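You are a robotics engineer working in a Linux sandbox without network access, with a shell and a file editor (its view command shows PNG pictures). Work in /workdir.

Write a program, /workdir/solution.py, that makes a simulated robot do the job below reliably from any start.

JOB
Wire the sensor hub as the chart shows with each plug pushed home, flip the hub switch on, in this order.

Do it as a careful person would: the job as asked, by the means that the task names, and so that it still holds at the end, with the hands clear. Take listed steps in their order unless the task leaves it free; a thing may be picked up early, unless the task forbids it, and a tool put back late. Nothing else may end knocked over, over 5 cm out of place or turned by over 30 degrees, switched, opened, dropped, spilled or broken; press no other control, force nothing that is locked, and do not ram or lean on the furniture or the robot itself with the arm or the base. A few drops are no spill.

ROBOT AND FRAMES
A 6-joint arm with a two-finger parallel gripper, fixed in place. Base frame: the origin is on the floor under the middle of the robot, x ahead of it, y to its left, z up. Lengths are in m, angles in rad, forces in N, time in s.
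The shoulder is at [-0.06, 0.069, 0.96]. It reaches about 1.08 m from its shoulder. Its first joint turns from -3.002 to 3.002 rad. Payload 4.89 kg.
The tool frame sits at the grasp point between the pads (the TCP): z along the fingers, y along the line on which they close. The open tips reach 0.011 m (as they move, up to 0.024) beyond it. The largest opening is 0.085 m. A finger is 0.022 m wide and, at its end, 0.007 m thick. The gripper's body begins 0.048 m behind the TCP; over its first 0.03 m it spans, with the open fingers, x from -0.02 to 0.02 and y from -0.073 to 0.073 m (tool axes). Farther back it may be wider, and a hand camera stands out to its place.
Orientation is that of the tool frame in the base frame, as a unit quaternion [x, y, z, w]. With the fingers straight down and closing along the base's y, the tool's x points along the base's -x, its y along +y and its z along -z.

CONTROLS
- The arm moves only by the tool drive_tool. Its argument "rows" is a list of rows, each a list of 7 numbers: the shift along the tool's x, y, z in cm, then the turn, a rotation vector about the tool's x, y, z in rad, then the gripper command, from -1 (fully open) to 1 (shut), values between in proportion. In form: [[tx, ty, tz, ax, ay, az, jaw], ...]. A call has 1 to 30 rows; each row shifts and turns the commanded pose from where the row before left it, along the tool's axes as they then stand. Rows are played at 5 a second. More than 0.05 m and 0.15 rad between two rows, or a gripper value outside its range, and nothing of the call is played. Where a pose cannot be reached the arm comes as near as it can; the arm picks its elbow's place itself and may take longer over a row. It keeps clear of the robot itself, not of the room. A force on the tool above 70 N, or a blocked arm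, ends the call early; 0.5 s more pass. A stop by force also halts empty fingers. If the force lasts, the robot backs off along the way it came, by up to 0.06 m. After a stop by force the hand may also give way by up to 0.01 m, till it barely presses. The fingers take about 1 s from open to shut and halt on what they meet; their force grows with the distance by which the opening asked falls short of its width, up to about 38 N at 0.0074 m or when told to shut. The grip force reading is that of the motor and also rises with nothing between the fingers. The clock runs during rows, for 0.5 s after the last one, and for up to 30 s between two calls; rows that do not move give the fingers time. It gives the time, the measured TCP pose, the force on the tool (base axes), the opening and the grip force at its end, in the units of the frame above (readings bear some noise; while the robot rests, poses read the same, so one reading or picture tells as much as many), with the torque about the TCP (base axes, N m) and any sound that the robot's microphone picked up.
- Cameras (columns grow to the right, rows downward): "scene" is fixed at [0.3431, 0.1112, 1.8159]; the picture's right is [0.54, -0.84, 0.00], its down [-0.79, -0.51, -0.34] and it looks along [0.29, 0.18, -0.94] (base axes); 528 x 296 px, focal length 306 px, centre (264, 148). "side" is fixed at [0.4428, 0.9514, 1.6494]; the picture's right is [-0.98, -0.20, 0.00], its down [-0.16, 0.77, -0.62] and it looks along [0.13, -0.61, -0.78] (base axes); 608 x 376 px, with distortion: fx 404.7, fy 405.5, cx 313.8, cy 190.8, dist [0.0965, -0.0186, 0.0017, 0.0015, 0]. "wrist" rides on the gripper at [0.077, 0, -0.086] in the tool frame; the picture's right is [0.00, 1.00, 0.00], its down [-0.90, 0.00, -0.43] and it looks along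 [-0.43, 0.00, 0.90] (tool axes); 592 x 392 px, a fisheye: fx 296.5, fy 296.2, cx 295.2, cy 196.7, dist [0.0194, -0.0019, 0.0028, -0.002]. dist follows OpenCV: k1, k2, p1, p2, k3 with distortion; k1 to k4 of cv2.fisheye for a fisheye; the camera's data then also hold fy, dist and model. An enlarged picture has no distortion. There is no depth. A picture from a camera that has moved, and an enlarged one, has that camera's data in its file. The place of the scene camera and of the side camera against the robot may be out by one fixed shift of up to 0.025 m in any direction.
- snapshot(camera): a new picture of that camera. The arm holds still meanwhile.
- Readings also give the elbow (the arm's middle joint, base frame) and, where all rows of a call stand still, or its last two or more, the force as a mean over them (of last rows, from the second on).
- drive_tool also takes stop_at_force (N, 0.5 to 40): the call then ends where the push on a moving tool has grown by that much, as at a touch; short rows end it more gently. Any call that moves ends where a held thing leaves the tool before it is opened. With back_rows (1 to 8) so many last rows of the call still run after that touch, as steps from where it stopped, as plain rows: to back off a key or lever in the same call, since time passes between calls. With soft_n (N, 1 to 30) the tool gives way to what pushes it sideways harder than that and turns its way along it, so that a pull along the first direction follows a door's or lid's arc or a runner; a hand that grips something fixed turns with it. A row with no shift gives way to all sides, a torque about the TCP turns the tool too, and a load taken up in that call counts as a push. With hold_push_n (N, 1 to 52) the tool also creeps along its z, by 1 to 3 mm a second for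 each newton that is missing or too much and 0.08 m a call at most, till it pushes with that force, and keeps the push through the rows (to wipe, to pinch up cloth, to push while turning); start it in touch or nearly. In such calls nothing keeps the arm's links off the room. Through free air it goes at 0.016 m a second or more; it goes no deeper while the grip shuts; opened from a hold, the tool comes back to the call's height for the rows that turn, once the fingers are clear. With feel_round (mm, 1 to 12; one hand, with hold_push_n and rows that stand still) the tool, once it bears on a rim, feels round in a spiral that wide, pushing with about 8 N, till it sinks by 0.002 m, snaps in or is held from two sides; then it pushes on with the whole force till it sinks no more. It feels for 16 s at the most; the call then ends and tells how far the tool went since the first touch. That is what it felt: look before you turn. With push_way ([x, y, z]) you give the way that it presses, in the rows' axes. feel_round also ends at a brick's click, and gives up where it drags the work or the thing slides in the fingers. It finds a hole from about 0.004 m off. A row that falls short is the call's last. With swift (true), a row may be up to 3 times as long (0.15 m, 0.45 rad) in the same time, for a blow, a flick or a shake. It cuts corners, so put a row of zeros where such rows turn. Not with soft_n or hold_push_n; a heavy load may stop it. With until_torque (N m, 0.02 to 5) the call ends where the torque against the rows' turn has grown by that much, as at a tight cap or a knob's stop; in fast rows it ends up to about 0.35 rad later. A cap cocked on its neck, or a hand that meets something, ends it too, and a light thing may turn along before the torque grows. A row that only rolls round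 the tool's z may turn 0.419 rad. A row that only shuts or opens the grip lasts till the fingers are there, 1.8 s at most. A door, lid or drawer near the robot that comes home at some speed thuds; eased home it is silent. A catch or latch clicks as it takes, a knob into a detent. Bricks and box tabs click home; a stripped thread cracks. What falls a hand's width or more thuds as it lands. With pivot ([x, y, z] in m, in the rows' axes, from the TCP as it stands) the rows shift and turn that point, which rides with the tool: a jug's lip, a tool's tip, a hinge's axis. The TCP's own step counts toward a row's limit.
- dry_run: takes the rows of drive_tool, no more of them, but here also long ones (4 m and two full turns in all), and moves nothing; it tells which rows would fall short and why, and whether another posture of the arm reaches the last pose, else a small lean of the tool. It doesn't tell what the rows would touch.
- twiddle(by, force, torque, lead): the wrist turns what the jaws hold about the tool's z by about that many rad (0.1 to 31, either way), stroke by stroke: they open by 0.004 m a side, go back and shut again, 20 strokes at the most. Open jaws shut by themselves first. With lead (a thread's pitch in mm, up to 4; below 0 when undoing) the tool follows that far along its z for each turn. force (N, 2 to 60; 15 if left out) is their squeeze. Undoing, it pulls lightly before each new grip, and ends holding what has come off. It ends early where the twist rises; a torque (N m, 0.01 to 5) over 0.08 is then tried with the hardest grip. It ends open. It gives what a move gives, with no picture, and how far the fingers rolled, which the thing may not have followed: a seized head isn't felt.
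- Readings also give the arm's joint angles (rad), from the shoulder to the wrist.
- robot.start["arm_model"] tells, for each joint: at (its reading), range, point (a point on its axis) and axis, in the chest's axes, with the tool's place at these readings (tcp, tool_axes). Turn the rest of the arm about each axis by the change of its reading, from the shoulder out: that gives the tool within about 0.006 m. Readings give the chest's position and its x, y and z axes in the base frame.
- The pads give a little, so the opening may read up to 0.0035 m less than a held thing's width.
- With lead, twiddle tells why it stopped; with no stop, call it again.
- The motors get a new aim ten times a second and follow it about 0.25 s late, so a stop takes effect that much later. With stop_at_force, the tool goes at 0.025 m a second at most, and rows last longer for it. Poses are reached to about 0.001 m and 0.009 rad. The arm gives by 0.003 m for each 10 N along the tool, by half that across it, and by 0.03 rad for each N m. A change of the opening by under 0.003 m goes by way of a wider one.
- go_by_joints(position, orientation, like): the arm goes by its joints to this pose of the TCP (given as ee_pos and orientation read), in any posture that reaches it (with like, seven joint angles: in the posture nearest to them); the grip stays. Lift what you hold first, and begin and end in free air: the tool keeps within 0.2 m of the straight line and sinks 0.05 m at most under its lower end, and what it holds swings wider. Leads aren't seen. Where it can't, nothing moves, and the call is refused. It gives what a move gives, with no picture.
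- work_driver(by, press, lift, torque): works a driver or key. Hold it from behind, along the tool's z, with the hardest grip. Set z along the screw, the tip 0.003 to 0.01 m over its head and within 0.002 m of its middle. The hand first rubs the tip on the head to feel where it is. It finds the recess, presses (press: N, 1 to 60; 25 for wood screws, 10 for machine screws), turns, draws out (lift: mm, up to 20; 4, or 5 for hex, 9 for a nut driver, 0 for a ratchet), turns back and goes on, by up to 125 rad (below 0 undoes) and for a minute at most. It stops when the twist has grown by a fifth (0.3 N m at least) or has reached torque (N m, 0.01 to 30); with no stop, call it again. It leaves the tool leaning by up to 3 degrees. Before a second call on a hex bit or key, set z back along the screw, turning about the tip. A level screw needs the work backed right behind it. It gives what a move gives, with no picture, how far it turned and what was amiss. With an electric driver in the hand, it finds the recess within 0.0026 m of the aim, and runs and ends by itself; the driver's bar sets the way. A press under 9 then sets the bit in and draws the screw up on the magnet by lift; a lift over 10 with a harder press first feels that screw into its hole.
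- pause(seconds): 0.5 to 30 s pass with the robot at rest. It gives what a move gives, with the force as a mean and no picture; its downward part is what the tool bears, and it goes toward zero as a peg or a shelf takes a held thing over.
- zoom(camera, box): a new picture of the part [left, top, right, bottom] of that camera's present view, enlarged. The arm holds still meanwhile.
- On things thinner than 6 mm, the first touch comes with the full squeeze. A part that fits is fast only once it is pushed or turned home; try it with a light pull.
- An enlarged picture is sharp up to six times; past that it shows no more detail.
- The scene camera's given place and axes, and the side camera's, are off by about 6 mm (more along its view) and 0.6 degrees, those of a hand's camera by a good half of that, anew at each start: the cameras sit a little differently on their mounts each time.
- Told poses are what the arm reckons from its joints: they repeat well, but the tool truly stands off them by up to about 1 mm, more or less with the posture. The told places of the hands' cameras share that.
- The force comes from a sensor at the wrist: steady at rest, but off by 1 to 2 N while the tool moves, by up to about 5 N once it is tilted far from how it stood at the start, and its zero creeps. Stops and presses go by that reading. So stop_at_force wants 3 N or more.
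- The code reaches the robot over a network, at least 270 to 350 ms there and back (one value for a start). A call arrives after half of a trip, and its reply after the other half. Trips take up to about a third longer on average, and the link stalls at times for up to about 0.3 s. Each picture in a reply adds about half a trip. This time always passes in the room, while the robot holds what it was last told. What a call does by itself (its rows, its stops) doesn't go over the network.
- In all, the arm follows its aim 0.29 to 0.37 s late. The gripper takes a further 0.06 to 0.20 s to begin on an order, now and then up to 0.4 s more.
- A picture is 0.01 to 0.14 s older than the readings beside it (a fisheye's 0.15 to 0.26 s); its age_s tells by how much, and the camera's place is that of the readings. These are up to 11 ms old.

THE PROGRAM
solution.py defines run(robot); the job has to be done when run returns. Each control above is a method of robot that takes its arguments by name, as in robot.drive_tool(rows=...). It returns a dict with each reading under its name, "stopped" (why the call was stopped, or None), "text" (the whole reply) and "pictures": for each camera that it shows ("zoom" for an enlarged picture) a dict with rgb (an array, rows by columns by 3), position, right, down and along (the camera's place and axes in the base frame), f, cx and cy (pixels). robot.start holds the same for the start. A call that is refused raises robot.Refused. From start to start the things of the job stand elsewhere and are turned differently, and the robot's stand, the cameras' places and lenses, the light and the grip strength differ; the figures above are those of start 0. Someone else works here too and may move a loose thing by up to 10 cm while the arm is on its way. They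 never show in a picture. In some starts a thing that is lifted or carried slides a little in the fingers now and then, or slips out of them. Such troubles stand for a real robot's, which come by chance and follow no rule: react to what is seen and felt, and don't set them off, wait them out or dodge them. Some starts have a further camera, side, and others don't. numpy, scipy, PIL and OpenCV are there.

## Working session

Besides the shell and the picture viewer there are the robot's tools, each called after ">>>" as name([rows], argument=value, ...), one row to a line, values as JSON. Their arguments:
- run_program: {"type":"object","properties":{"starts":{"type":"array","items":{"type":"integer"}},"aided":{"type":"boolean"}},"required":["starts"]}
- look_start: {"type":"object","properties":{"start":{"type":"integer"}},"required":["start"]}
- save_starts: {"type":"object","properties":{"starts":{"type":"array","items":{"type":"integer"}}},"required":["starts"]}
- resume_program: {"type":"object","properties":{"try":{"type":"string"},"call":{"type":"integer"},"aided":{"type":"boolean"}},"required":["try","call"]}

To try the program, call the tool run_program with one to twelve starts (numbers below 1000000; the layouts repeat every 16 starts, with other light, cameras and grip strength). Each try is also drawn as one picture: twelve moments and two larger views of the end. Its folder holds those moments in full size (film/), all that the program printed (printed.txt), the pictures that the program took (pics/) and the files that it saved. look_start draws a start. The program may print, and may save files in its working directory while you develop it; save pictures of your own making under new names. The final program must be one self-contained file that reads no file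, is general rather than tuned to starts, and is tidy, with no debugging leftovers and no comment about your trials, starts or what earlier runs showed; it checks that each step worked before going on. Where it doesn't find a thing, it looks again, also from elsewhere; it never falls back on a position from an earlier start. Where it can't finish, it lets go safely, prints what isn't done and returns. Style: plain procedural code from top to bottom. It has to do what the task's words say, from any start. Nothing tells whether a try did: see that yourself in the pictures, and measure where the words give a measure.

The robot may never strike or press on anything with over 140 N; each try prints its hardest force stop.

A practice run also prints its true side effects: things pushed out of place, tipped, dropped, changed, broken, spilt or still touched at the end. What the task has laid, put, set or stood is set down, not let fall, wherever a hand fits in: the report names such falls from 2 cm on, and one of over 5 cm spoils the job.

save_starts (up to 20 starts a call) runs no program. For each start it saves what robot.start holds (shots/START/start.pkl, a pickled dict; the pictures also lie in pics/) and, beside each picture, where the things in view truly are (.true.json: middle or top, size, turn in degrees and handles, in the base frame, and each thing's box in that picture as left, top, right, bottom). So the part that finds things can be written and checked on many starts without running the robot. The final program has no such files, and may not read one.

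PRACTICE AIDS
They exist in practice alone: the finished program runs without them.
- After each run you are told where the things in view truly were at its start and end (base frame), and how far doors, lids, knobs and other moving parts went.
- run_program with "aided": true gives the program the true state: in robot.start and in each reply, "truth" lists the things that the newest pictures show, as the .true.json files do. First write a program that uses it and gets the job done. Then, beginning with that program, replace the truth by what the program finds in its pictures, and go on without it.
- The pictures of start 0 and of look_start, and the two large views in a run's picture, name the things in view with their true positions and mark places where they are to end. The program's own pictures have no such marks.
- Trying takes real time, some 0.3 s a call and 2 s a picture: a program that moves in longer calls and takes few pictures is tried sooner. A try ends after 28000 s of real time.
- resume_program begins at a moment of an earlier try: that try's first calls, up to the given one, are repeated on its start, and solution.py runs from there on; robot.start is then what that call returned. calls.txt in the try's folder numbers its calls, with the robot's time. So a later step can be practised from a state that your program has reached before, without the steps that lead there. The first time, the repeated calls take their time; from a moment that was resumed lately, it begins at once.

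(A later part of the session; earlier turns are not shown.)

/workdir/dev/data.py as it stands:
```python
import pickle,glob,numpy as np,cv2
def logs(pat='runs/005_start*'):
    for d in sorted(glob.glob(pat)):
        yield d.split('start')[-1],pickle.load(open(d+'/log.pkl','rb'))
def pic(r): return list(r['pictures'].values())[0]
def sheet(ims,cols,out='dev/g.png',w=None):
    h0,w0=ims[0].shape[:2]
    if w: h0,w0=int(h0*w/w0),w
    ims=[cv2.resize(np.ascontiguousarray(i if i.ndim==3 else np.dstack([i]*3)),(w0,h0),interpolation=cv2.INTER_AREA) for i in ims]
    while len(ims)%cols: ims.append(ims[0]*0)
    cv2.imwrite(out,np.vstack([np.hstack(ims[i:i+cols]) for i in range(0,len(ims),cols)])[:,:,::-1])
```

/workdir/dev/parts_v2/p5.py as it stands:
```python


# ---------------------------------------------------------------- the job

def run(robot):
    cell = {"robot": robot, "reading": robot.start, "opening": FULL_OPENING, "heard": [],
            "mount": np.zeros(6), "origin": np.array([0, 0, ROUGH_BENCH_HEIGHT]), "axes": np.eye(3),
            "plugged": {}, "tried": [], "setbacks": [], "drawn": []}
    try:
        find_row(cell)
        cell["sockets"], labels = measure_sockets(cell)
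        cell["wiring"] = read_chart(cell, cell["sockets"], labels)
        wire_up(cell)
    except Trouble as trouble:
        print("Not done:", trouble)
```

```bash
cd /workdir/dev; cat parts/p4.py
```

```text
# ---------------------------------------------------------------- choosing a hold

def obstacle_points(cell):
    """Points on the faces of the row, on what stands on top of it and on the plugs in their sockets."""
    along = np.arange(cell["sockets"][0] - 0.035, cell["sockets"][-1] + 0.035, 0.01)
    profile = [(0.0, z) for z in np.linspace(0.01, BOX_HEIGHT, 6)] + [(0.018, 0.10), (0.018, TOPPER_HEIGHT)]
    points = [(x, y, z) for x, z in profile for y in along]
    for y in cell["plugged"]:
        points += [(-x, y + side * BODY_HALF_WIDTH, SOCKET_HEIGHT + BODY_HALF_WIDTH)
                   for x in (0.0, 0.01, 0.02, 0.03) for side in (-1, 1)]
        points += [(-x, y, SOCKET_HEIGHT) for x in (0.04, 0.05)]
    return np.array(points)


def hand_fits(cell, obstacles, position, axes, opening, margin):
    """Whether the hand reaches this pose and, come along its fingers, keeps clear of the obstacle points."""
    x, y, z = ((obstacles - position) @ axes).T
    height = TIP_REACH - z
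    half = opening / 2
    across = np.interp(height, [0, 0.0375, 0.052, 0.095], [half + FINGER_THICKNESS, half + 0.015, half + 0.032, 0.066])
    depth = np.select([height < 0.042, height < 0.10], [PAD_HALF_WIDTH, 0.019], 0.04)
    fingers = (height > -margin) & (np.abs(y) < across + margin) & (np.abs(x) < depth + margin)
    camera = (height > 0.085) & (np.abs(y) < 0.04) & (x > 0) & (x < 0.105)
    return in_reach(cell, position - 0.01 * axes[:, 2], axes) and not (fingers | camera).any()


def clutter_at(plug, point, yaw, half_width):
    """What is in the way of fingers at this point: a cost, and whether they come down on a cable."""
    bench = plug["bench"]
    if "thick" not in bench:
        bench["thick"] = opened(bench["things"], 4)
        bench["cables"] = {colour: opened(mask, 1) for colour, mask in bench["colours"].items()}
    along, across = np.mgrid[-0.012:0.0121:0.001, -0.024:0.0241:0.001]
    points = point + along[..., None] * heading(yaw) + across[..., None] * heading(yaw + 90)
    beside = (np.abs(across) > half_width + 0.003) & (np.abs(across) < GRASP_OPENING / 2 + 0.009)
    inside = beside & (np.abs(across) < GRASP_OPENING / 2 + 0.003)
    over = (np.abs(across) < half_width) & ((points - plug["middle"]) @ heading(plug["yaw"]) < 0.013)
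    things, thick = on_map(bench, bench["things"], points), on_map(bench, bench["thick"], points)
    crossing = sum(on_map(bench, mask, points) for colour, mask in bench["cables"].items() if colour != plug["colour"])
    care = 1 if half_width > CABLE_RADIUS else 4
    cost = 40 * thick[beside].mean() + care * (2 * things[beside].mean() + 3 * things[inside].mean())
    return cost + 30 * (crossing * over).mean() * 3, things[beside].mean() > 0.01


def hand_pose(cell, obstacles, point, yaw, pitch, floor):
    """A pose for taking hold round a point, its tips over the floor, rolled as little as the obstacles allow."""
    corners = np.array([(x * PAD_HALF_WIDTH, y * (GRASP_OPENING / 2 + FINGER_THICKNESS), TIP_REACH)
                        for x in (-1, 1) for y in (-1, 1)])
    for roll in sorted(range(-24, 25, 4), key=abs):
        axes = turn(heading(yaw), roll) @ hand_axes(yaw, pitch)
        position = point - GRIP_DEPTH * axes[:, 2]
        rise = max(floor - (position + corners @ axes.T)[:, 2].min(), 0) / -axes[2, 2]
        position -= rise * axes[:, 2]
        if rise < 0.0075 and hand_fits(cell, obstacles, position, axes, GRASP_OPENING, 0.003):
            return {"position": position, "axes": axes, "yaw": yaw, "point": point,
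                    "cost": abs(roll) / 12 + 100 * rise + 2 * repeats(cell, point)}
    return None


def repeats(cell, point):
    """How often the fingers have gone to this point already."""
    return sum(np.linalg.norm(point - other) < 0.005 for other in cell["tried"])


def wrist_yaws(cell, point, yaw, lean):
    """The ways in which the wrist can take up a yaw, or nearly."""
    least, most = yaw_limits(cell, point, hand_axes(yaw, lean))
    return [np.clip(way, least, most) for way in wrapped(yaw) + np.array([-360, 0, 360]) if least - 13 < way < most + 13]


def body_holds(cell, plug, socket, middle_yaw):
    """The holds on a plug's body. Those that are ready serve for plugging in, the others to lay it out anew."""
    obstacles = obstacle_points(cell)
    home = np.array([-BODY_HALF_LENGTH, socket, SOCKET_HEIGHT])
    holds = []
    for offset in (-0.003, -0.006, 0.0, 0.004, 0.009, 0.014, -0.014, -0.020):
        point = plug["middle"] + offset * plug_axes(plug["yaw"], plug["pitch"])[:, 0]
        clutter, on_cable = clutter_at(plug, point, plug["yaw"], BODY_HALF_WIDTH)
        for way, lean in ((1, LEAN), (1, 5), (1, 25), (-1, 0), (-1, LEAN)):
            tilt = np.clip(lean + way * plug["pitch"], -25, 35)
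            lean = tilt - way * plug["pitch"]
            grip = (offset * X - GRIP_DEPTH * hand_axes(0, lean)[:, 2])
            ready = way > 0 and abs(offset + 0.003) < 0.004 and 0 < lean < 30 and in_reach(
                cell, home + grip, hand_axes(0, lean))
            for yaw in wrist_yaws(cell, point, plug["yaw"] + 90 * (1 - way), tilt):
                hold = hand_pose(cell, obstacles, point, yaw, tilt, 0.004 if on_cable else 0.001)
                if hold:
                    hold["cost"] += clutter + 40 * abs(offset + 0.004) + abs(lean - LEAN) / 15
                    hold["cost"] += (abs(yaw - middle_yaw) > 180) + (0 if ready else 3.5)
                    holds.append({**hold, "ready": ready, "lean": lean, "grip": grip, "way": way})
    return holds


def cable_holds(cell, plug, first, last, best):
    """The holds on a plug's cable, from the first to the last centimetre behind its boot."""
    obstacles = obstacle_points(cell)
    holds = []
    for k, (point, cable_yaw) in list(enumerate(cable_track(plug, last)))[first:]:
        clutter, _ = clutter_at(plug, point, cable_yaw, CABLE_RADIUS)
        if on_map(plug["bench"], plug["bench"]["top"], point[None] - 0.01 * X)[0] > 0.5:
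            hold = hand_pose(cell, obstacles, point, wrapped(2 * cable_yaw) / 2, 0, 0.0)
            if hold and hold["position"][2] < TIP_REACH + 0.002:
                hold["cost"] += 4.5 + clutter + 0.3 * abs(k - best)
                holds.append({**hold, "ready": False, "way": 0})
    return holds


def cheapest(holds):
    return min(holds, key=lambda hold: hold["cost"], default=None)


# ---------------------------------------------------------------- choosing the next step

def hanging_line(cell, colour):
    """Points along where a lead lies, seen from above, once both its plugs are in."""
    right, left = cell["wiring"][colour]
    depth = 0.02 + np.sqrt((LEAD_LENGTH / 2 - 0.005) ** 2 - ((left - right) / 2) ** 2)
    part = np.sin(np.linspace(-np.pi / 2, np.pi / 2, 60))
    x = -0.04 - (depth - 0.04) * (1 - part ** 2)
    return np.column_stack([x, (right + left) / 2 + part * (left - right) / 2, 0 * x])


def room_needed(cell, pair, colours, gap):
    """How far along y to draw a lead back so that these other leads won't come to lie on its plugs.

    A lead whose sockets are behind it must also come out from under them, or it would hook round them.
    """
    back = -np.sign(sum(heading(plug["yaw"])[1] for plug in pair))
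    behind = back * (np.mean(cell["wiring"][pair[0]["colour"]]) - pair[0]["middle"][1]) > 0
    line = np.vstack([hanging_line(cell, colour) for colour in colours])
    for shift in back * np.arange(0, 0.26, 0.01):
        ways = np.vstack([line - plug["middle"] * [1, 1, 0] - shift * Y for plug in pair])
        blocked = behind and ((np.abs(ways[:, 0]) < gap) & (back * ways[:, 1] > 0)).any()
        if np.linalg.norm(ways, axis=1).min() > gap and not blocked:
            return shift
    return 0.0


def next_lead(cell, plugs):
    """A lead that is begun comes first, then those near the sockets, unless plugs lie before their sockets."""
    def cost(colour):
        own = [plug["middle"][0] for plug in plugs if plug["colour"] == colour]
        free = free_sockets(cell, colour)
        delay = 0.7 * cell["setbacks"].count(colour) + 3 * (len(free) - len(own))
        if len(free) == 1:
            return delay - 5
        others = [plug["middle"] for plug in plugs if plug["colour"] != colour]
        return delay - 12 * np.mean(own) + sum(np.exp(-((y - socket) / 0.09) ** 2) * np.clip(1 + x / 0.17, 0, 1)
                                               for x, y, _ in others for socket in free)

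    return min({plug["colour"] for plug in plugs}, key=cost)


def next_plug(cell, pair):
    """The plug of a lead to take next, its socket, and the middle of the yaws from which it turns without a loop.

    The left plug goes to the left socket. The one with the longer way goes first: that opens the lead's
    bend and draws its twin after it, towards the sockets and away from the bench's edge.
    """
    right, left = cell["wiring"][pair[0]["colour"]]
    free = free_sockets(cell, pair[0]["colour"])
    if len(free) == 1:
        return pair[0], free[0], 110 if free[0] == left else -110
    leftwards = sum(heading(plug["yaw"] + 90) for plug in pair)
    pair = sorted(pair, key=lambda plug: plug["middle"] @ leftwards)
    if np.mean([plug["middle"][1] for plug in pair]) < (right + left) / 2:
        return pair[-1], left, 0
    return pair[0], right, 0


# ---------------------------------------------------------------- handling plugs

def heard(cell, sound):
    return any(sound in line for line in cell["heard"])


def holds_body(cell):
    return abs(cell["reading"]["width"] - 2 * BODY_HALF_WIDTH) < 0.0022


def let_go(cell):
    """Opens the fingers a little and draws them back along their own way."""
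    set_opening(cell, max(GRASP_OPENING, cell["reading"]["width"] + 0.003))
    shift_by(cell, -0.04 * tool_pose(cell)[1][:, 2], 2)
    rest(cell)


def take(cell, hold):
    """Closes the fingers at a hold. Tells whether they have what they went for."""
    position, axes = hold["position"], hold["axes"]
    cell["tried"].append(hold["point"])
    cell["opening"] = GRASP_OPENING
    travel(cell, position - 0.035 * axes[:, 2], hold["yaw"], axes)
    move(cell, (position, axes), step=0.005, stop_at_force=8)
    if tool_pose(cell)[0][2] < position[2] + 0.005:
        set_opening(cell, SHUT)
        rest(cell)
        width = cell["reading"]["width"]
        if holds_body(cell) if hold["ready"] else 0.0015 < width < (0.018 if hold["way"] else 0.006):
            return True
    let_go(cell)
    return False


def set_down(cell):
    """Lowers what the fingers hold to the bench and leaves it there."""
    position, axes = tool_pose(cell)
    move(cell, (position * [1, 1, 0] + (TIP_REACH + 0.004) * Z, axes), step=0.005, stop_at_force=5)
    let_go(cell)


def carry(cell, hold, goal, yaw, axes, height):
    """Takes what is held to a pose: first low, out from under other leads, then turning at the given height."""
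    start = tool_pose(cell)[0]
    low = min(height, CARRY_HEIGHT)
    poses = []
    for along, inward, turned, z in ((0, 0, 0, low - 0.02), (0.22, 0.6, 0, low), (0.45, 1, 0.25, height),
                                     (0.65, 1, 0.6, height), (0.9, 1, 1, height), (1, 1, 1, goal[2])):
        x, y, _ = start + (goal - start) * [inward, along, 0]
        poses.append((np.array([x, y, max(z, start[2])]), between(hold["axes"], hold["yaw"], axes, yaw, turned)))
    return move(cell, *poses, step=0.015, stop_at_force=SNAG_FORCE)


def drag(cell, hold, goal, yaw):
    """Takes what is held low over the bench to a new place and leaves it there."""
    start, axes = tool_pose(cell)
    lifted = max(start[2], TIP_REACH) + 0.02
    move(cell, (np.append(start[:2], lifted), axes),
         *[(np.append(start[:2] + part * (goal[:2] - start[:2]), lifted),
            between(axes, hold["yaw"], hand_axes(yaw), yaw, part)) for part in (0.5, 1)],
         step=0.015, stop_at_force=SNAG_FORCE)
    set_down(cell)


def draw_back(cell, pair, shift):
    """Draws a whole lead along the bench by its cable, held near its bend."""
    middle = np.mean([plug["middle"] - 0.11 * heading(plug["yaw"]) for plug in pair], 0) * [1, 1, 0]
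    bench = bench_map(look_at(cell, middle, 0.38 * Z, SURVEY_BOX), middle, 0.2)
    plugs = loose_plugs(cell, bench, [pair[0]["colour"]])
    hold = cheapest([hold for plug in plugs for hold in cable_holds(cell, plug, 8, 18, 16)])
    if hold and take(cell, hold):
        outer = np.mean([plug["middle"][0] for plug in pair]) < -0.12
        x = np.clip(hold["point"][0], -0.2, -0.16 if outer else -0.07)
        drag(cell, hold, np.array([x, hold["point"][1] + shift]), 90 * np.sign(hold["yaw"]))


def lay_out(cell, plug, hold):
    """Takes a plug, or draws it by its cable, to a clear spot where the hand gets at it better."""
    bench = plug["bench"]
    crowd = cv2.GaussianBlur((bench["things"] | ~bench["top"]).astype(np.float32), (0, 0), 14)
    shifts = np.array([length * heading(way) for length in (0.05, 0.07, 0.09) for way in range(0, 360, 20)])
    spots = plug["middle"] + shifts
    costs = 4 * on_map(bench, crowd, spots) + 10 * np.abs(spots[:, 0] + 0.14) + 5 * np.linalg.norm(shifts, axis=1)
    costs += 10 * (hold["point"][0] + shifts[:, 0] > LANE)
    for y in cell["wiring"][plug["colour"]]:
        if y in cell["plugged"]:
            costs += 30 * np.maximum(np.linalg.norm(spots - y * Y, axis=1) - 0.7 * LEAD_LENGTH, 0)
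    if not hold["way"]:
        away = hold["point"] - plug["middle"]
        costs -= 2 * shifts @ away / np.linalg.norm(shifts, axis=1) / np.linalg.norm(away)
    twist = np.clip(-wrapped(plug["yaw"]), -45, 45) if hold["way"] else 0
    drag(cell, hold, hold["point"] + shifts[costs.argmin()], np.clip(hold["yaw"] + twist, -130, 130))


def line_up(cell, pose, hole):
    """Lines the held plug up with a hole, as level as the hand has room for. Tells whether that worked."""
    position, axes = tool_pose(cell)
    pin = pose[:3] + (PLUG_HALF_LENGTH - 0.003) * plug_axes(0, pose[3])[:, 0]
    obstacles = obstacle_points(cell)
    for left_over in (0, 3, -3, 6, -6, 9, -9):
        level = turn(Y, pose[3] - left_over)
        home = hole + (PIN_LENGTH - 0.003) * X + level @ (position - pin)
        if hand_fits(cell, obstacles, home, level @ axes, 2 * BODY_HALF_WIDTH, 0.001):
            return move(cell, (home - (PIN_LENGTH + 0.004) * X, level @ axes), step=0.01)
    return False


def push_home(cell):
    """Pushes the lined-up plug in, feeling for the hole if the pin meets its rim."""
    before = len(cell["heard"])
    shift_by(cell, (PIN_LENGTH + 0.010) * X, 8, stop_at_force=PUSH_FORCE)
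    if not any("snap" in line for line in cell["heard"][before:]) and holds_body(cell):
        way = [float(value) for value in X @ tool_pose(cell)[1]]
        drive(cell, [np.zeros(6)] * 5, hold_push_n=PUSH_FORCE, feel_round=4, push_way=way)
    return any("snap" in line for line in cell["heard"][before:])


def plug_in(cell, colour, hold, socket):
    """Carries the held plug to its socket and pushes it home, or else lays it down again."""
    axes = hand_axes(0, hold["lean"])
    lane = np.array([LANE, socket, CARRY_HEIGHT])
    front = np.array([-PLUG_HALF_LENGTH - 0.028, socket, SOCKET_HEIGHT])
    swings = len(free_sockets(cell, colour)) == 2
    if carry(cell, hold, lane, 0, axes, SWING_HEIGHT if swings else CARRY_HEIGHT):
        for _ in range(3):
            move(cell, (front + hold["grip"], axes), step=0.015)
            if not holds_body(cell):
                break
            view = look(cell, HAND_BOX)
            pose = plug_seen(view, colour, np.append(front, 0), [0.012, 0.002, 0.009, 25])
            if pose is None or not line_up(cell, pose, hole_seen(view, socket)):
                break
            if push_home(cell):
                cell["plugged"][socket] = colour
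                let_go(cell)
                return True
            shift_by(cell, -0.02 * X, 3)
            rest(cell)
        move(cell, (lane - 0.02 * X, hand_axes(0, 5)), step=0.015)
    set_down(cell)
    return False


def check_socket(cell, socket):
    """Looks whether a plug still sits home. One that has crept out is pushed in again."""
    colour = cell["plugged"].pop(socket)
    home = np.array([-BODY_HALF_LENGTH, socket, SOCKET_HEIGHT])
    for aside in (0.0, 0.015, -0.015):
        view = look_at(cell, home, [-0.10, aside, 0.17], SOCKET_BOX)
        pose = plug_seen(view, colour, np.append(home - 0.005 * X, 0), [0.008, 0.003, 0, 0])
        if pose is not None and pose[0] > home[0] - 0.0025:
            cell["plugged"][socket] = colour
            return
        if pose is not None:
            axes = hand_axes(0, LEAN)
            hold = {"position": pose[:3] - GRIP_DEPTH * axes[:, 2], "axes": axes, "yaw": 0, "point": pose[:3]}
            if take(cell, {**hold, "ready": True}):
                shift_by(cell, (home[0] - pose[0] + 0.006) * X, 6, stop_at_force=PUSH_FORCE)
                let_go(cell)


def make_room(cell, plugs, colour):
    """Draws back one lead whose plugs this lead would come to lie on. Tells whether there was one."""
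    for other in COLOURS:
        pair = [plug for plug in plugs if plug["colour"] == other]
        if other != colour and len(pair) == 2 and cell["drawn"].count((other, colour)) < 2:
            if room_needed(cell, pair, [colour], 0.03):
                cell["drawn"].append((other, colour))
                draw_back(cell, pair, room_needed(cell, pair, [colour], 0.06) or room_needed(cell, pair, [colour], 0.03))
                return True
    return False


def wire_up(cell):
    """Plugs in lead after lead until a look at each socket finds its plug home."""
    for attempt in range(MOST_ATTEMPTS):
        if heard(cell, "pop") or len(cell["plugged"]) == SOCKET_COUNT:
            cell["heard"].clear()
            for socket in sorted(cell["plugged"]):
                check_socket(cell, socket)
        missing = [colour for colour in COLOURS if free_sockets(cell, colour)]
        if not missing:
            return
        plugs = survey(cell, missing, 0.04 * (attempt % 3 - 1))
        if not plugs:
            continue
        colour = next_lead(cell, plugs)
        if len(free_sockets(cell, colour)) == 2 and make_room(cell, plugs, colour):
            continue
        plug, socket, middle_yaw = next_plug(cell, [plug for plug in plugs if plug["colour"] == colour])
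        plug = close_look(cell, plug)
        hold = plug and cheapest(body_holds(cell, plug, socket, middle_yaw) + cable_holds(cell, plug, 1, 10, 2))
        if hold and take(cell, hold):
            if not hold["ready"]:
                lay_out(cell, plug, hold)
            elif plug_in(cell, colour, hold, socket):
                continue
        cell["setbacks"].append(colour)
    raise Trouble("not all leads are plugged in")
```

```bash
cd /workdir/dev; cat parts/p5.py; cat parts/dbg_log.py; cat mk.sh bl.sh
```

```text
# ---------------------------------------------------------------- the switch

def turn_knob(cell, middle, yaw):
    """Takes the knob by its blade and turns it to its stop at ON."""
    position, axes = middle * [1, 1, 0] + (KNOB_HEIGHT + 0.011) * Z, hand_axes(yaw)
    cell["opening"] = GRASP_OPENING
    travel(cell, position + 0.035 * Z, yaw, axes)
    if move(cell, (position, axes), step=0.005, stop_at_force=8):
        set_opening(cell, SHUT)
        rest(cell)
        if abs(cell["reading"]["width"] - KNOB_THICKNESS) < 0.003:
            drive(cell, [[0, 0, 0, 0, 0, np.radians(yaw - KNOB_ON + 1) / 28]] * 28, until_torque=0.4)
    let_go(cell)


def switch_on(cell):
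    """Turns the knob until a look finds its mark at ON."""
    for aside in (0.0, 0.005, -0.005, 0.01, -0.01, 0.0):
        knob = knob_seen(look_at(cell, np.array([KNOB_SETBACK, 0.0, KNOB_HEIGHT]), [-0.01, aside, 0.2], SOCKET_BOX))
        if knob and abs(knob[1] - KNOB_ON) < 7:
            return
        if knob and abs(knob[1]) < 55:
            turn_knob(cell, *knob)
    raise Trouble("the knob did not turn to ON")


# ---------------------------------------------------------------- the job

def withdraw(cell):
    """Sets down whatever the fingers hold and takes the hand clear of the bench."""
    if cell["opening"] == SHUT:
        position, axes = tool_pose(cell)
        if position[0] < LANE:
            set_down(cell)
        else:
            let_go(cell)
    position, axes = tool_pose(cell)
    move(cell, (np.append(position[:2], max(position[2], 0.3)), axes))


def run(robot):
    cell = {"robot": robot, "reading": robot.start, "opening": FULL_OPENING, "heard": [],
            "mount": np.zeros(6), "origin": np.array([0, 0, ROUGH_BENCH_HEIGHT]), "axes": np.eye(3),
            "plugged": {}, "tried": [], "setbacks": [], "drawn": []}
    try:
        find_row(cell)
        cell["sockets"], labels = measure_sockets(cell)
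        cell["wiring"] = read_chart(cell, cell["sockets"], labels)
        wire_up(cell)
        switch_on(cell)
        print("The hub is wired as the chart shows and switched on.")
    except (Trouble, robot.Refused) as trouble:
        unwired = [colour for colour in COLOURS if list(cell["plugged"].values()).count(colour) < 2]
        print(f"Not done, as {trouble}. Leads not plugged in: {', '.join(unwired) or 'none'}. The hub is not on.")
    withdraw(cell)


import pickle as _pk, time as _time, traceback as _tb
_LOG = []; _F = open("log.txt", "w"); _C = {}
def _fmt(v):
    if isinstance(v, dict): return "{" + " ".join(f"{k}={_fmt(x)}" for k, x in v.items() if k not in ("bench", "axes", "position", "grip")) + "}"
    if isinstance(v, np.ndarray): return "[" + " ".join(f"{x*1000:.1f}" if abs(x) < 1 and not (v.size == 4 and i == 3) else f"{x:.1f}" for i, x in enumerate(v.ravel()[:10])) + "]"
    if isinstance(v, (list, tuple)): return "(" + " ".join(_fmt(x) for x in v) + ")"
    if isinstance(v, (float, np.floating)): return f"{v:.3f}" if abs(v) < 1 else f"{v:.1f}"
    return str(v)
def _say(*a):
    _F.write(f"{_C.get('t',0):6.1f} c{_C.get('n',0):<4d}" + " ".join(x if isinstance(x, str) else _fmt(x) for x in a) + "\n"); _F.flush()
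class _Proxy:
    def __init__(s, r): s.r = r; s.start = r.start; s.Refused = r.Refused
    def __getattr__(s, name):
        def call(**k):
            out = getattr(s.r, name)(**k); _C["n"] = _C.get("n", 0) + 1; _C["t"] = out.get("t", _C.get("t", 0))
            if name == "zoom":
                p = dict(out["pictures"]["zoom"]); p["rgb"] = cv2.imencode(".jpg", p["rgb"][..., ::-1], [1, 97, cv2.IMWRITE_JPEG_SAMPLING_FACTOR, cv2.IMWRITE_JPEG_SAMPLING_FACTOR_444])[1]
                c = _C.get("cell"); _C["truth"] = out.get("truth")
                _LOG.append(dict(n=_C["n"], box=tuple(k["box"]), pic=p, truth=out.get("truth"), cell={x: (dict(c[x]) if x == "plugged" else c[x]) for x in c if x in ("origin", "axes", "mount", "plugged", "sockets", "wiring")}, pose=tool_pose(c)))
            else:
                h = [l for l in out["text"].splitlines() if "heard" in l]
                if out["stopped"] or h or len(k) > 1:
                    c = dict(_C["cell"]); c["reading"] = out
                    _say("     ", ",".join(x for x in k if x != "rows"), "|", str(out["stopped"])[:90], *h, tool_pose(c)[0], "F", " ".join(f"{x:.0f}" for x in out["contact_force"]), "w", f"{out['width']*1000:.1f}")
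            return out
        return call
def _true(colour, near):
    c = _C["cell"]; t = [(np.array(x["centre"]) - c["origin"]) @ c["axes"] for x in _C.get("truth") or [] if x["name"] == colour + " plug"]
    return min(t, key=lambda p: np.linalg.norm(p - near[:3])) - near[:3] if t else None
def _wrap(name, show):
    f = globals()[name]
    def g(*a, **k):
        if a and isinstance(a[0], dict) and "robot" in a[0]: _C["cell"] = a[0]
        out = f(*a, **k); s = show(a, out)
        if s is not None: _say(name, *s)
        return out
    globals()[name] = g
_wrap("find_row", lambda a, o: [])
_wrap("measure_sockets", lambda a, o: [o[0]])
_wrap("read_chart", lambda a, o: [])
_wrap("survey", lambda a, o: [f"{p['colour'][0]}({p['middle'][0]*1000:.0f},{p['middle'][1]*1000:.0f},{p['yaw']:.0f};{p['score']:.2f})" for p in sorted(o, key=lambda p: p["colour"])])
_wrap("next_plug", lambda a, o: [o[0]["colour"], o[0]["middle"][:2], o[1], o[2]])
_wrap("draw_back", lambda a, o: [a[1][0]["colour"], a[2]])
_wrap("hole_seen", lambda a, o: [o - [0, a[1], .04]])
_wrap("close_look", lambda a, o: [o, "err", o and _true(o["colour"], o["middle"])])
_wrap("take", lambda a, o: [o, a[1], "tilt", round(float(np.degrees(np.arccos(min(1, -a[1]["axes"][2, 2]))))), "w", a[0]["reading"]["width"] * 1000])
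_wrap("lay_out", lambda a, o: [tool_pose(a[0])[0]])
_wrap("fit_outline", lambda a, o: None if len(a[1][0]) == 48 else [o, "rel", o[0] - np.array(a[2]), "err", min((e for e in (_true(c, o[0]) for c in COLOURS) if e is not None), key=np.linalg.norm, default=None)])
_wrap("line_up", lambda a, o: None if o else [o])
_wrap("knob_seen", lambda a, o: [o])
_wrap("plug_in", lambda a, o: [a[1], o])
_run = run
def run(robot):
    try: _run(_Proxy(robot))
    except Exception: _say(_tb.format_exc()); print(_tb.format_exc()[-600:])
    c = _C["cell"]; print("plugged", len(c["plugged"]), "setbacks", c["setbacks"], "t", _C.get("t"))
    _pk.dump(_LOG, open("log.pkl", "wb"))
#!/bin/bash
# mk.sh [debug part] : builds dev/S.py and solution.py
cd /workdir; cat dev/parts/p[0-9].py > dev/S.py
if [ -n "$1" ]; then cat dev/S.py $(for p in "$@"; do echo dev/parts/$p.py; done) > solution.py; else cp dev/S.py solution.py; fi
#!/bin/bash
# bl.sh dir from to : very brief log
dev/lg.sh $1 ${2:-0} ${3:-99999} 400 | grep -v -e hole_seen -e 'touch : snap' -e ' fit_outline' -e '   feel ' | sed -e 's/;[01]\.[0-9]*)/)/g; s/ score=[0-9.]*//; s/ err .*//; s/the force on the tool changed[^[]*/touch /; s/stop_at_force | //; s/ready=True/R/; s/ready=False/-/; s/lean=/l/; s/\([0-9]\)\.[0-9]\([] ,}]\)/\1\2/g; s/  */ /g' | awk -v S=${4:-1} 'S==1 || !/survey/' | cut -c1-190
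```

View /workdir/start0/pics/000_side.png

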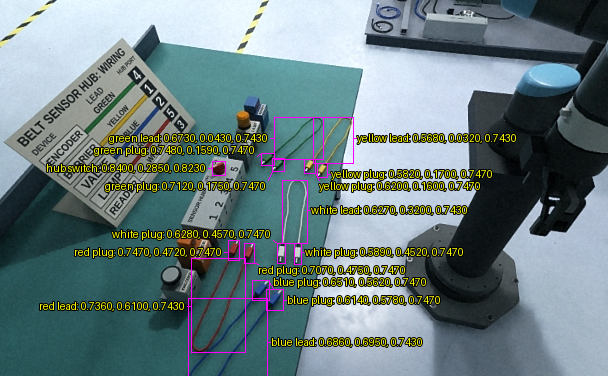

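```bash
cd /workdir; ls runs | tail -30; ls runs/011_start80; cat dev/mos.py; cat dev/t18.py; cat dev/lg.sh; cat dev/parts/dbg_exp2.py
```

```text
005_start27
006_start28
006_start29
006_start30
006_start31
006_start34
006_start36
007_start48
007_start49
008_start0
009_start50
009_start51
009_start52
009_start53
010_start54
010_start55
010_start56
010_start57
011_start70
011_start71
011_start72
011_start73
011_start74
011_start75
011_start76
011_start77
011_start78
011_start79
011_start80
011_start81
calls.txt
film
film.png
log.pkl
log.txt
pics
printed.txt
solution.py
import sys; sys.path.insert(0,'dev')
from data import *
import S
def load(d): return pickle.load(open(d+'/log.pkl','rb'))
def view(e):
    p=dict(e['pic']); p['rgb']=cv2.imdecode(p['rgb'],1)[...,::-1]; return S.placed(e['cell'],p,e['cell']['mount'])
def mosaic(es,step=0.002):
    pts=S.sheet_points([0.03,0.56,0.0075],-S.Y,-S.X,1.0,0.38,step)
    out=np.zeros(pts.shape,np.uint8); best=np.full(pts.shape[:2],9.)
    for e in es:
        v=view(e); im=S.sample(v,pts,cv2.GaussianBlur(v['rgb'],(0,0),step/0.002*0.7))
        d=np.linalg.norm(pts[...,:2]-v['position'][:2],axis=-1)+9*(im.max(-1)==0)
        out[d<best]=im[d<best]; best=np.minimum(best,d)
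    return out
def surveys(L,d):
    last=[int(l.split()[1][1:]) for l in open(d+'/log.txt') if ' survey ' in l or l.rstrip().endswith('survey')]
    ends={'last':set(last),'all':{n-k for n in last for k in (0,2,4)}}
    out=[];cur=[]
    for e in L+[None]:
        if e and e['box']==tuple(S.SURVEY_BOX) and e['n'] in ends.get('all',()): cur.append(e)
        if e and e['n'] in ends['last'] and cur: out.append(cur); cur=[]
    return out
if __name__=='__main__':
    ims=[]
    for a in sys.argv[1:]:
        d,*r=a.split(':'); su=surveys(load('runs/'+d),'runs/'+d)
        if r: lo,hi=map(int,r); su=[s for s in su if lo<=s[-1]['n']<=hi]
        for es in su:
            m=mosaic(es); cv2.putText(m,d[-3:]+' c%d'%es[-1]['n'],(3,183),0,0.5,(200,0,200),2); ims.append(m)
    sheet(ims,3 if len(ims)<19 else 4)
import sys,time; sys.path.insert(0,'dev')
from mos import *
ims=[]
for a in sys.argv[1:]:
    d,n,col=a.split(':'); L=load('runs/'+d); su=[s for s in surveys(L,'runs/'+d) if s[-1]['n']>=int(n)][0]
    c=su[0]['cell']; y=[k for k,v in c['plugged'].items() if v==col][0]
    e=min(su,key=lambda e:abs(view(e)['position'][1]-y-(0.1 if y<0 else -0.1))); v=view(e)
    b=S.bench_map(v,[-.16,v['position'][1]],.28); t0=time.time()
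    tr=S.cable_track(b,col,np.array([-.042,y,.04]),0,45)
    print(a,len(tr),tr[-1][0].round(3),round(time.time()-t0,2),v['rgb'].shape)
    im=v['rgb'].copy()
    for p,_ in tr: cv2.circle(im,tuple(S.project(v,p).astype(int)),2,(255,0,255),-1)
    ims.append(cv2.resize(im,(660,438),interpolation=cv2.INTER_AREA))
sheet(ims,3)
#!/bin/bash
# lg.sh dir from to : brief log
awk -v a=${2:-0} -v b=${3:-99999} '$1>=a && $1<=b' $1/log.txt | grep -v 'stop_at_force | None \[' | sed -e 's/the force on the tool changed by.*commanded pos[a-z ]*/touch /' -e 's/stopped in row/row/' -e 's/colour=//; s/middle=//; s/\.000//g' -e 's/hold_push_n,feel_round,push_way/feel/' | cut -c1-${4:-200}


def _run(robot):
    cell = {"robot": robot, "reading": robot.start, "opening": FULL_OPENING, "heard": [],
            "mount": np.zeros(6), "origin": np.array([0, 0, ROUGH_BENCH_HEIGHT]), "axes": np.eye(3),
            "plugged": {}, "tried": [], "setbacks": [], "drawn": []}
    find_row(cell)
    cell["sockets"], labels = measure_sockets(cell)
    knob = np.array([KNOB_SETBACK, cell["sockets"][3] + .015, KNOB_HEIGHT])
    look_at(cell, knob, [-0.02, 0, 0.2], SOCKET_BOX)
    look_at(cell, knob, [-0.14, 0, 0.1], SOCKET_BOX)
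    cell["opening"] = 0.03
    travel(cell, knob * [1, 1, 0] + .105 * Z, 45, hand_axes(45))
    set_opening(cell, SHUT); rest(cell)
    _say("w", cell["reading"]["width"] * 1000, cell["reading"]["contact_force"], cell["reading"]["torque"])
    drive(cell, [[0, 0, 0, 0, 0, .06]] * 28, until_torque=.4)
    _say("yaw", tool_yaw(cell), cell["reading"]["contact_force"], cell["reading"]["torque"])
    let_go(cell)
    look_at(cell, knob, [-0.02, 0, 0.2], SOCKET_BOX)
    look_at(cell, knob, [-0.14, 0, 0.1], SOCKET_BOX)
```

```bash
cd /workdir; python3 dev/mos.py 011_start72:0:9999; dev/bl.sh runs/011_start72 0 9999 0 | cut -c1-150 | grep -v -e close_look -e '^ *[0-9.]* c[0-9]* touch' | head -60
```

```text
 2 c2 find_row
 21 c14 measure_sockets [-265 -185 -105 -15 24 64 104 144 234 314]
 25 c16 read_chart
 56 c28 take True {yaw=56 point=[-222 -77 2] cost=4 - way=0} tilt 0 w 3.9
 69 c33 draw_back white -0.090
 81 c39 next_plug green [-97 -75] 0.314 0
 99 c47 take True {yaw=75 point=[-98 -79 9] cost=0.040 R l15 way=1} tilt 14 w 14.8
 130 c53 row 5: touch [-35 315 58] F -3 -1 -0 w 15.2
 140 c57 plug_in green True
 151 c63 next_plug green [-24 28] 0.024 -110
 164 c69 row 9: touch [-37 34 30] F 0 -1 1 w 24.6
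 168 c72 take True {yaw=-48 point=[-29 33 9] cost=1 R l15 way=1} tilt 20 w 16.0
 182 c77 row 5: touch [-37 26 62] F -2 -0 -1 w 16.0
 190 c81 plug_in green True
 215 c93 take True {yaw=-76 point=[-104 -362 2] cost=4 - way=0} tilt 0 w 3.9
 227 c98 draw_back yellow -0.060
 252 c108 row 9: touch [-199 -169 25] F -1 1 1 w 24.6
 256 c111 take True {yaw=88 point=[-199 -169 2] cost=4 - way=0} tilt 0 w 3.9
 269 c113 row 6: touch [-199 -400 30] F -0 0 0 w 3.9
 275 c117 draw_back white -0.230
 287 c123 next_plug red [-103 177] -0.185 0
 304 c131 take True {yaw=-82 point=[-103 180 8] cost=0.040 R l15 way=1} tilt 16 w 14.8
 340 c140 plug_in red True
 351 c146 next_plug red [-35 89] -0.015 110
 367 c154 take True {yaw=31 point=[-39 88 11] cost=0.707 R l25 way=1} tilt 12 w 14.8
 387 c162 plug_in red True
 397 c168 next_plug yellow [-173 -222] 0.234 0
 416 c176 take True {yaw=84 point=[-178 -280 2] cost=5 - way=0} tilt 0 w 3.5
 428 c181 lay_out [-142 -340 67]
 439 c187 next_plug blue [-193 329] -0.105 0
 459 c195 take True {yaw=-102 point=[-194 330 15] cost=0.160 R l15 way=1} tilt 32 w 14.8
 493 c201 row 5: touch [-35 -103 63] F -2 -0 -0 w 14.8
 502 c205 plug_in blue True
 513 c211 next_plug blue [-224 184] 0.104 110
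 530 c219 take True {yaw=80 point=[-224 182 8] cost=0.040 R l15 way=1} tilt 14 w 14.8
 554 c227 plug_in blue True
 564 c233 next_plug yellow [-138 -281] 0.234 0
 581 c241 take True {yaw=83 point=[-145 -338 2] cost=4 - way=0} tilt 0 w 3.5
 591 c246 lay_out [-170 -381 67]
 603 c252 next_plug white [-243 -202] 0.064 0
 618 c258 row 9: touch [-240 -260 25] F -1 1 1 w 24.6
 623 c261 take True {yaw=-89 point=[-240 -260 2] cost=4 - way=0} tilt 0 w 3.5
 630 c263 row 3: touch [-171 -318 40] F 0 -1 2 w 3.5
 636 c267 lay_out [-171 -318 79]
 648 c273 next_plug white [-177 -255] 0.064 0
 663 c279 row 8: touch [-205 -379 28] F -1 0 2 w 24.2
 667 c282 take True {yaw=72 point=[-205 -379 2] cost=7 - way=0} tilt 0 w 2.3
 673 c284 row 7: touch [-230 -423 27] F -1 1 2 w 2.3
 679 c288 lay_out [-229 -423 67]
 690 c294 next_plug yellow [-163 -323] 0.234 0
 709 c302 take True {yaw=80 point=[-163 -327 10] cost=5 R l15 way=1} tilt 17 w 15.2
 751 c311 plug_in yellow True
 761 c317 next_plug yellow [-24 -87] 0.144 -110
 773 c323 row 9: touch [-85 -109 30] F 1 -0 4 w 24.6
 779 c327 take False {yaw=5 point=[-86 -109 2] cost=8 - way=0} tilt 0 w 27.3
 790 c333 next_plug yellow [-126 -179] 0.144 -110
 808 c341 take True {yaw=-83 point=[-127 -173 11] cost=0.040 R l15 way=1} tilt 5 w 14.8
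 837 c349 plug_in yellow True
 847 c355 next_plug white [-194 -294] 0.064 0
 860 c361 row 9: touch [-197 -305 33] F -1 -0 2 w 23.8
```

View /workdir/dev/g.png

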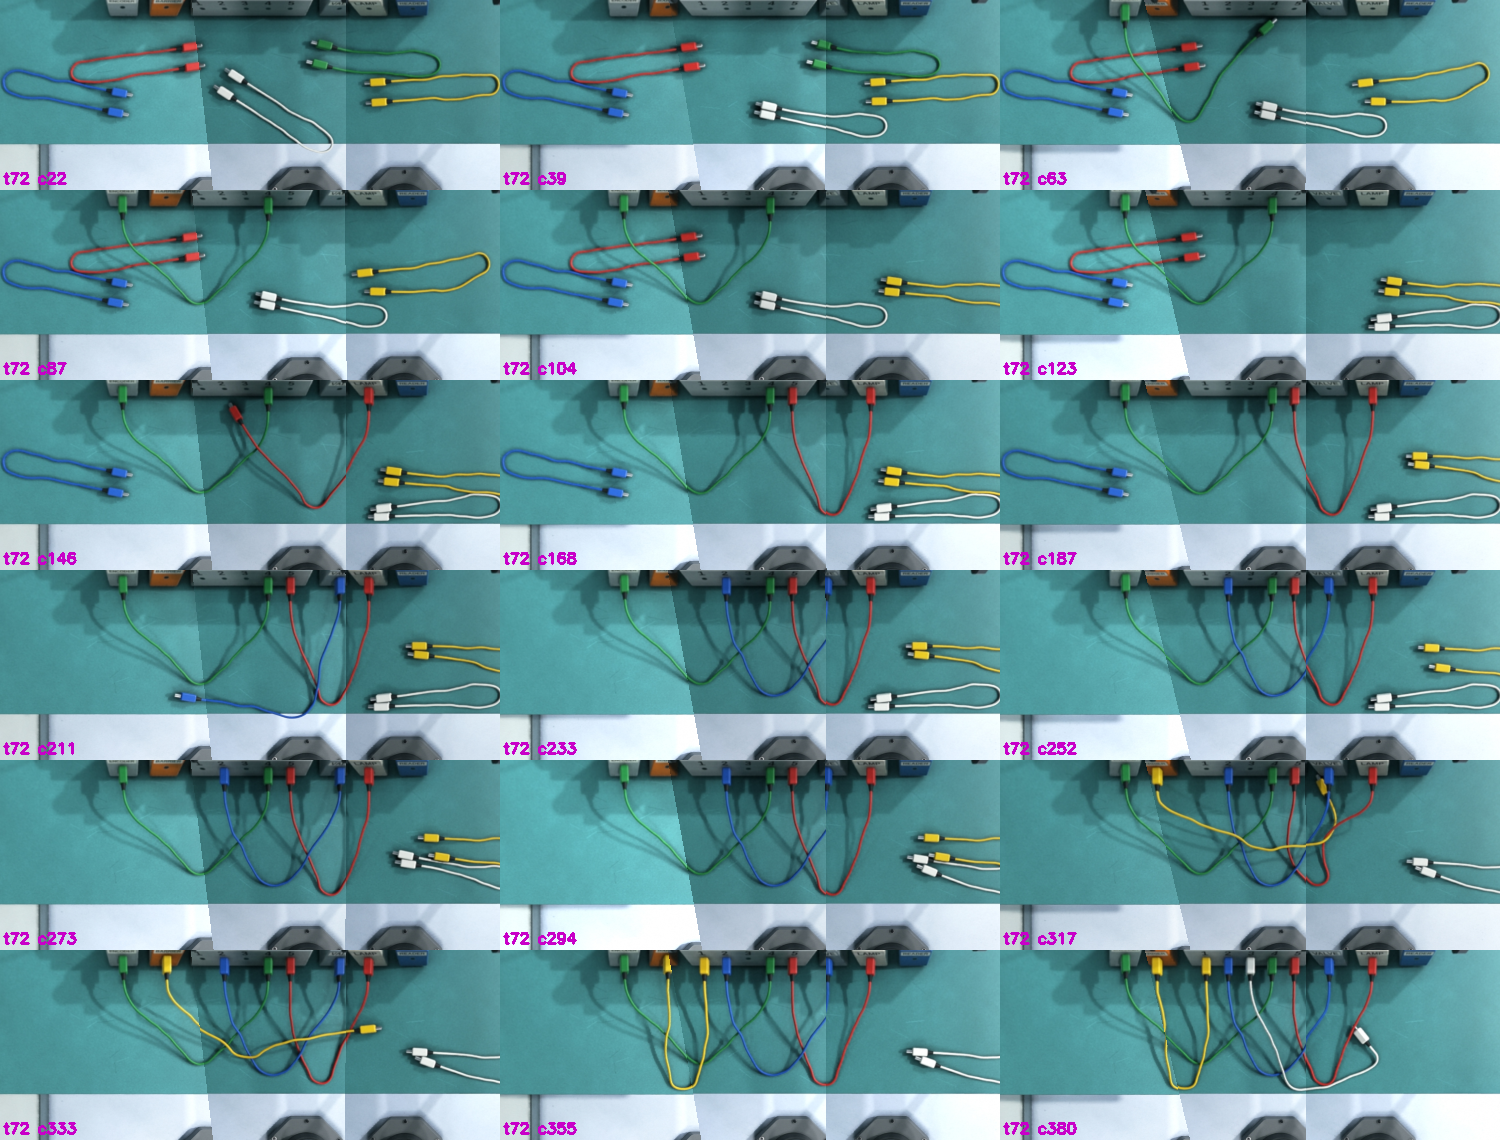

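```bash
cd /workdir; cat dev/tw.py; python3 dev/tw.py runs/009_* runs/010_* runs/011_* | sort -k2,2 | cut -c1-140
```

```text
import sys,re,numpy as np
rows=[]
for d in sys.argv[1:]:
    last=None; pend=None; nxt=None
    for l in open(d+'/log.txt'):
        if ' survey' in l:
            P=[(c,int(x),int(y),int(a)) for c,x,y,a in re.findall(r'(\w)\((-?\d+),(-?\d+),(-?\d+);',l)]
            if pend:
                tw=[p[1:] for p in P if p[0]==pend[0]]
                rows.append((pend[0],d[-6:].replace('start','')[-2:],pend[1],pend[2],pend[3],tw[0] if tw else None)); pend=None
            last=P
        m=re.search(r'next_plug (\w)\w+ \[(\S+) (\S+)\] (\S+) (\S+)',l)
        if m: nxt=(m[1],float(m[2]),float(m[3]),float(m[4]),m[5])
        if 'plug_in' in l and 'True' in l and nxt[4]=='0':
            own=sorted([p[1:] for p in last if p[0]==nxt[0]],key=lambda p:np.hypot(p[0]-nxt[1],p[1]-nxt[2]))
            pend=(nxt[0],own[0],own[1] if len(own)>1 else None,round(nxt[3]*1000))
for r in sorted(rows,key=lambda r:(r[0],r[2][0])):
    print(r[0],r[1],*[str(v).replace(' ','') for v in r[2:4]],r[4],'->',str(r[5]).replace(' ',''))
b 50 (-212,306,-88) (-172,309,-88) -105 -> (-233,192,116)
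g 50 (-87,-35,112) (-49,-20,108) 314 -> (-25,114,-24)
r 50 (-147,-265,-84) (-4,-57,152) -15 -> (-26,-52,-20)
w 50 (-172,-237,96) (-140,-233,100) 65 -> (-70,-66,-24)
y 50 (-235,-178,84) (-187,-199,84) 235 -> (-168,4,88)
b 51 (-188,270,-60) (-158,252,-76) -108 -> (-165,233,64)
g 51 (-88,-92,96) (-48,-87,96) 312 -> (-44,52,-40)
r 51 (-68,-179,-40) (-24,108,40) -188 -> (-26,110,36)
w 51 (-113,238,104) (-188,-34,144) -267 -> (-210,-55,156)
y 51 (-137,164,-88) (-168,81,-64) 232 -> (-172,75,-72)
b 52 (-181,335,-84) (-150,339,-84) -103 -> (-33,104,32)
g 52 (-69,47,80) (-29,39,76) 317 -> (-27,88,-36)
r 52 (-58,193,-116) (-23,175,-116) -183 -> (-34,128,24)
w 52 (-248,-177,88) (-189,-153,96) 67 -> (-203,-168,-48)
y 52 (-207,-235,56) (-179,-207,80) 237 -> (-165,-203,-76)
b 53 (-202,271,-84) (-162,274,-84) -105 -> (-234,187,112)
g 53 (-91,-24,76) (-53,-36,72) 315 -> (-25,43,-28)
r 53 (-99,119,-116) (-70,99,-120) -186 -> (-14,-19,-60)
w 53 (-174,-227,88) (-137,-227,88) 65 -> (-26,-127,20)
y 53 (-238,-154,44) (-181,-341,-36) 235 -> (-185,-186,-84)
b 70 (-169,274,-68) (-132,290,-68) -113 -> (-101,252,52)
g 70 (-97,25,76) (-60,16,72) 307 -> (-27,111,-12)
r 70 (-112,157,-96) (-76,150,-100) -193 -> (-19,-12,-44)
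w 70 (-244,-177,164) (-190,-68,152) 57 -> (-181,-49,-164)
y 70 (-180,-258,88) (-163,-227,92) 227 -> None
g 71 (-115,3,100) (-75,9,100) 319 -> (-42,42,-40)
g 71 (-152,136,-64) (-90,359,-68) 29 -> (-60,315,8)
r 71 (-91,104,-68) (-49,123,-60) -181 -> (-37,93,44)
w 71 (-178,-246,104) (-132,-237,56) 69 -> (-45,-89,-32)
y 71 (-185,-213,104) (-146,-204,104) 239 -> (-207,-77,144)
b 72 (-193,329,-100) (-154,321,-100) -105 -> (-224,184,80)
g 72 (-98,-76,76) (-60,-88,76) 314 -> (-24,28,-48)
r 72 (-103,177,-80) (-63,183,-80) -185 -> (-35,89,28)
w 72 (-194,-294,72) (-174,-279,88) 64 -> (-141,-161,40)
y 72 (-163,-324,80) (-125,-302,88) 234 -> (-25,-87,24)
b 73 (-129,342,-88) None -98 -> (-86,261,60)
g 73 (-87,89,88) (-17,93,72) 322 -> (-24,127,28)
r 73 (-107,139,-84) (-67,142,-84) -178 -> (-28,95,32)
w 73 (-129,-122,112) (-88,-102,68) 72 -> (-76,-69,-52)
y 73 (-201,-167,72) (-163,-180,72) 242 -> (-183,-128,-44)
b 74 (-88,36,-12) None -110 -> None
g 74 (-89,-9,124) (-57,14,124) 310 -> (-45,72,-20)
r 74 (-83,112,-68) (-45,136,-64) -190 -> (-19,55,-52)
w 74 (-189,-15,104) None -270 -> None
y 74 (-167,-303,92) (-138,-299,92) 230 -> (-118,70,116)
b 75 (-188,327,-84) (-153,332,-84) -108 -> (-41,113,36)
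g 75 (-71,55,104) (-32,65,104) 312 -> (-21,143,44)
r 75 (-87,150,-88) (-49,147,-88) -188 -> (-32,75,36)
w 75 (-213,145,112) (-242,-146,-136) -268 -> (-135,-81,-128)
y 75 (-217,-248,104) (-162,-244,96) 232 -> (-132,33,108)
b 76 (-205,299,-100) (-166,292,-100) -107 -> (-226,188,120)
g 76 (-68,-37,84) (-28,-41,84) 313 -> (-29,19,-48)
r 76 (-90,139,-88) (-58,140,-88) -187 -> None
w 76 (-189,-276,72) (-128,-354,72) 63 -> (-66,-268,-60)
y 76 (-153,-380,44) (-108,-389,48) 233 -> (-160,-154,-80)
b 77 (-188,382,-76) (-142,361,-80) -99 -> (-107,270,60)
g 77 (-79,33,72) (-40,22,72) 320 -> (-29,71,-16)
r 77 (-88,122,-96) (-50,117,-96) -179 -> (-21,18,160)
w 77 (-248,-202,92) (-218,-207,92) 71 -> (-253,-118,-140)
y 77 (-164,-313,84) (-124,-284,92) 241 -> (-25,-81,24)
b 78 (-198,294,-64) (-162,312,-64) -108 -> (-101,267,56)
g 78 (-72,2,92) (-32,3,92) 312 -> (-23,88,-32)
r 78 (-78,163,-112) (-41,148,-112) -188 -> (-22,22,168)
w 78 (-181,-188,72) (-138,-209,68) 62 -> (-114,-223,-36)
y 78 (-144,-176,48) (-128,-257,48) 232 -> (-136,-171,-80)
b 79 (-142,273,-44) (-124,301,-60) -104 -> (-99,284,68)
g 79 (-88,-33,56) (-54,-55,56) 317 -> (-33,29,-64)
r 79 (-109,158,-76) (-71,168,-76) -184 -> (-22,7,-32)
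w 79 (-175,-225,92) (-133,-217,88) 66 -> (-44,-24,-8)
y 79 (-181,-269,88) (-146,-248,96) 236 -> (-181,-140,-68)
b 80 (-175,291,-112) (-138,275,-112) -107 -> (-205,207,76)
g 80 (-78,-113,64) (-41,-129,64) 313 -> (-56,-17,-60)
r 80 (-81,187,-92) (-42,184,-92) -187 -> (-33,89,32)
w 80 (-209,-216,92) (-179,-218,92) 63 -> None
y 80 (-236,-260,88) (-174,-273,76) 233 -> (-164,-156,-80)
b 81 (-213,295,-80) (-173,303,-80) -105 -> (-233,198,112)
g 81 (-89,-68,84) (-49,-64,84) 315 -> (-26,32,-44)
r 81 (-93,156,-100) (-53,148,-100) -185 -> (-20,9,152)
w 81 (-172,-193,88) (-148,-164,100) 65 -> (-254,74,156)
y 81 (-230,-245,96) (-193,-205,100) 235 -> (-178,-179,-168)
```

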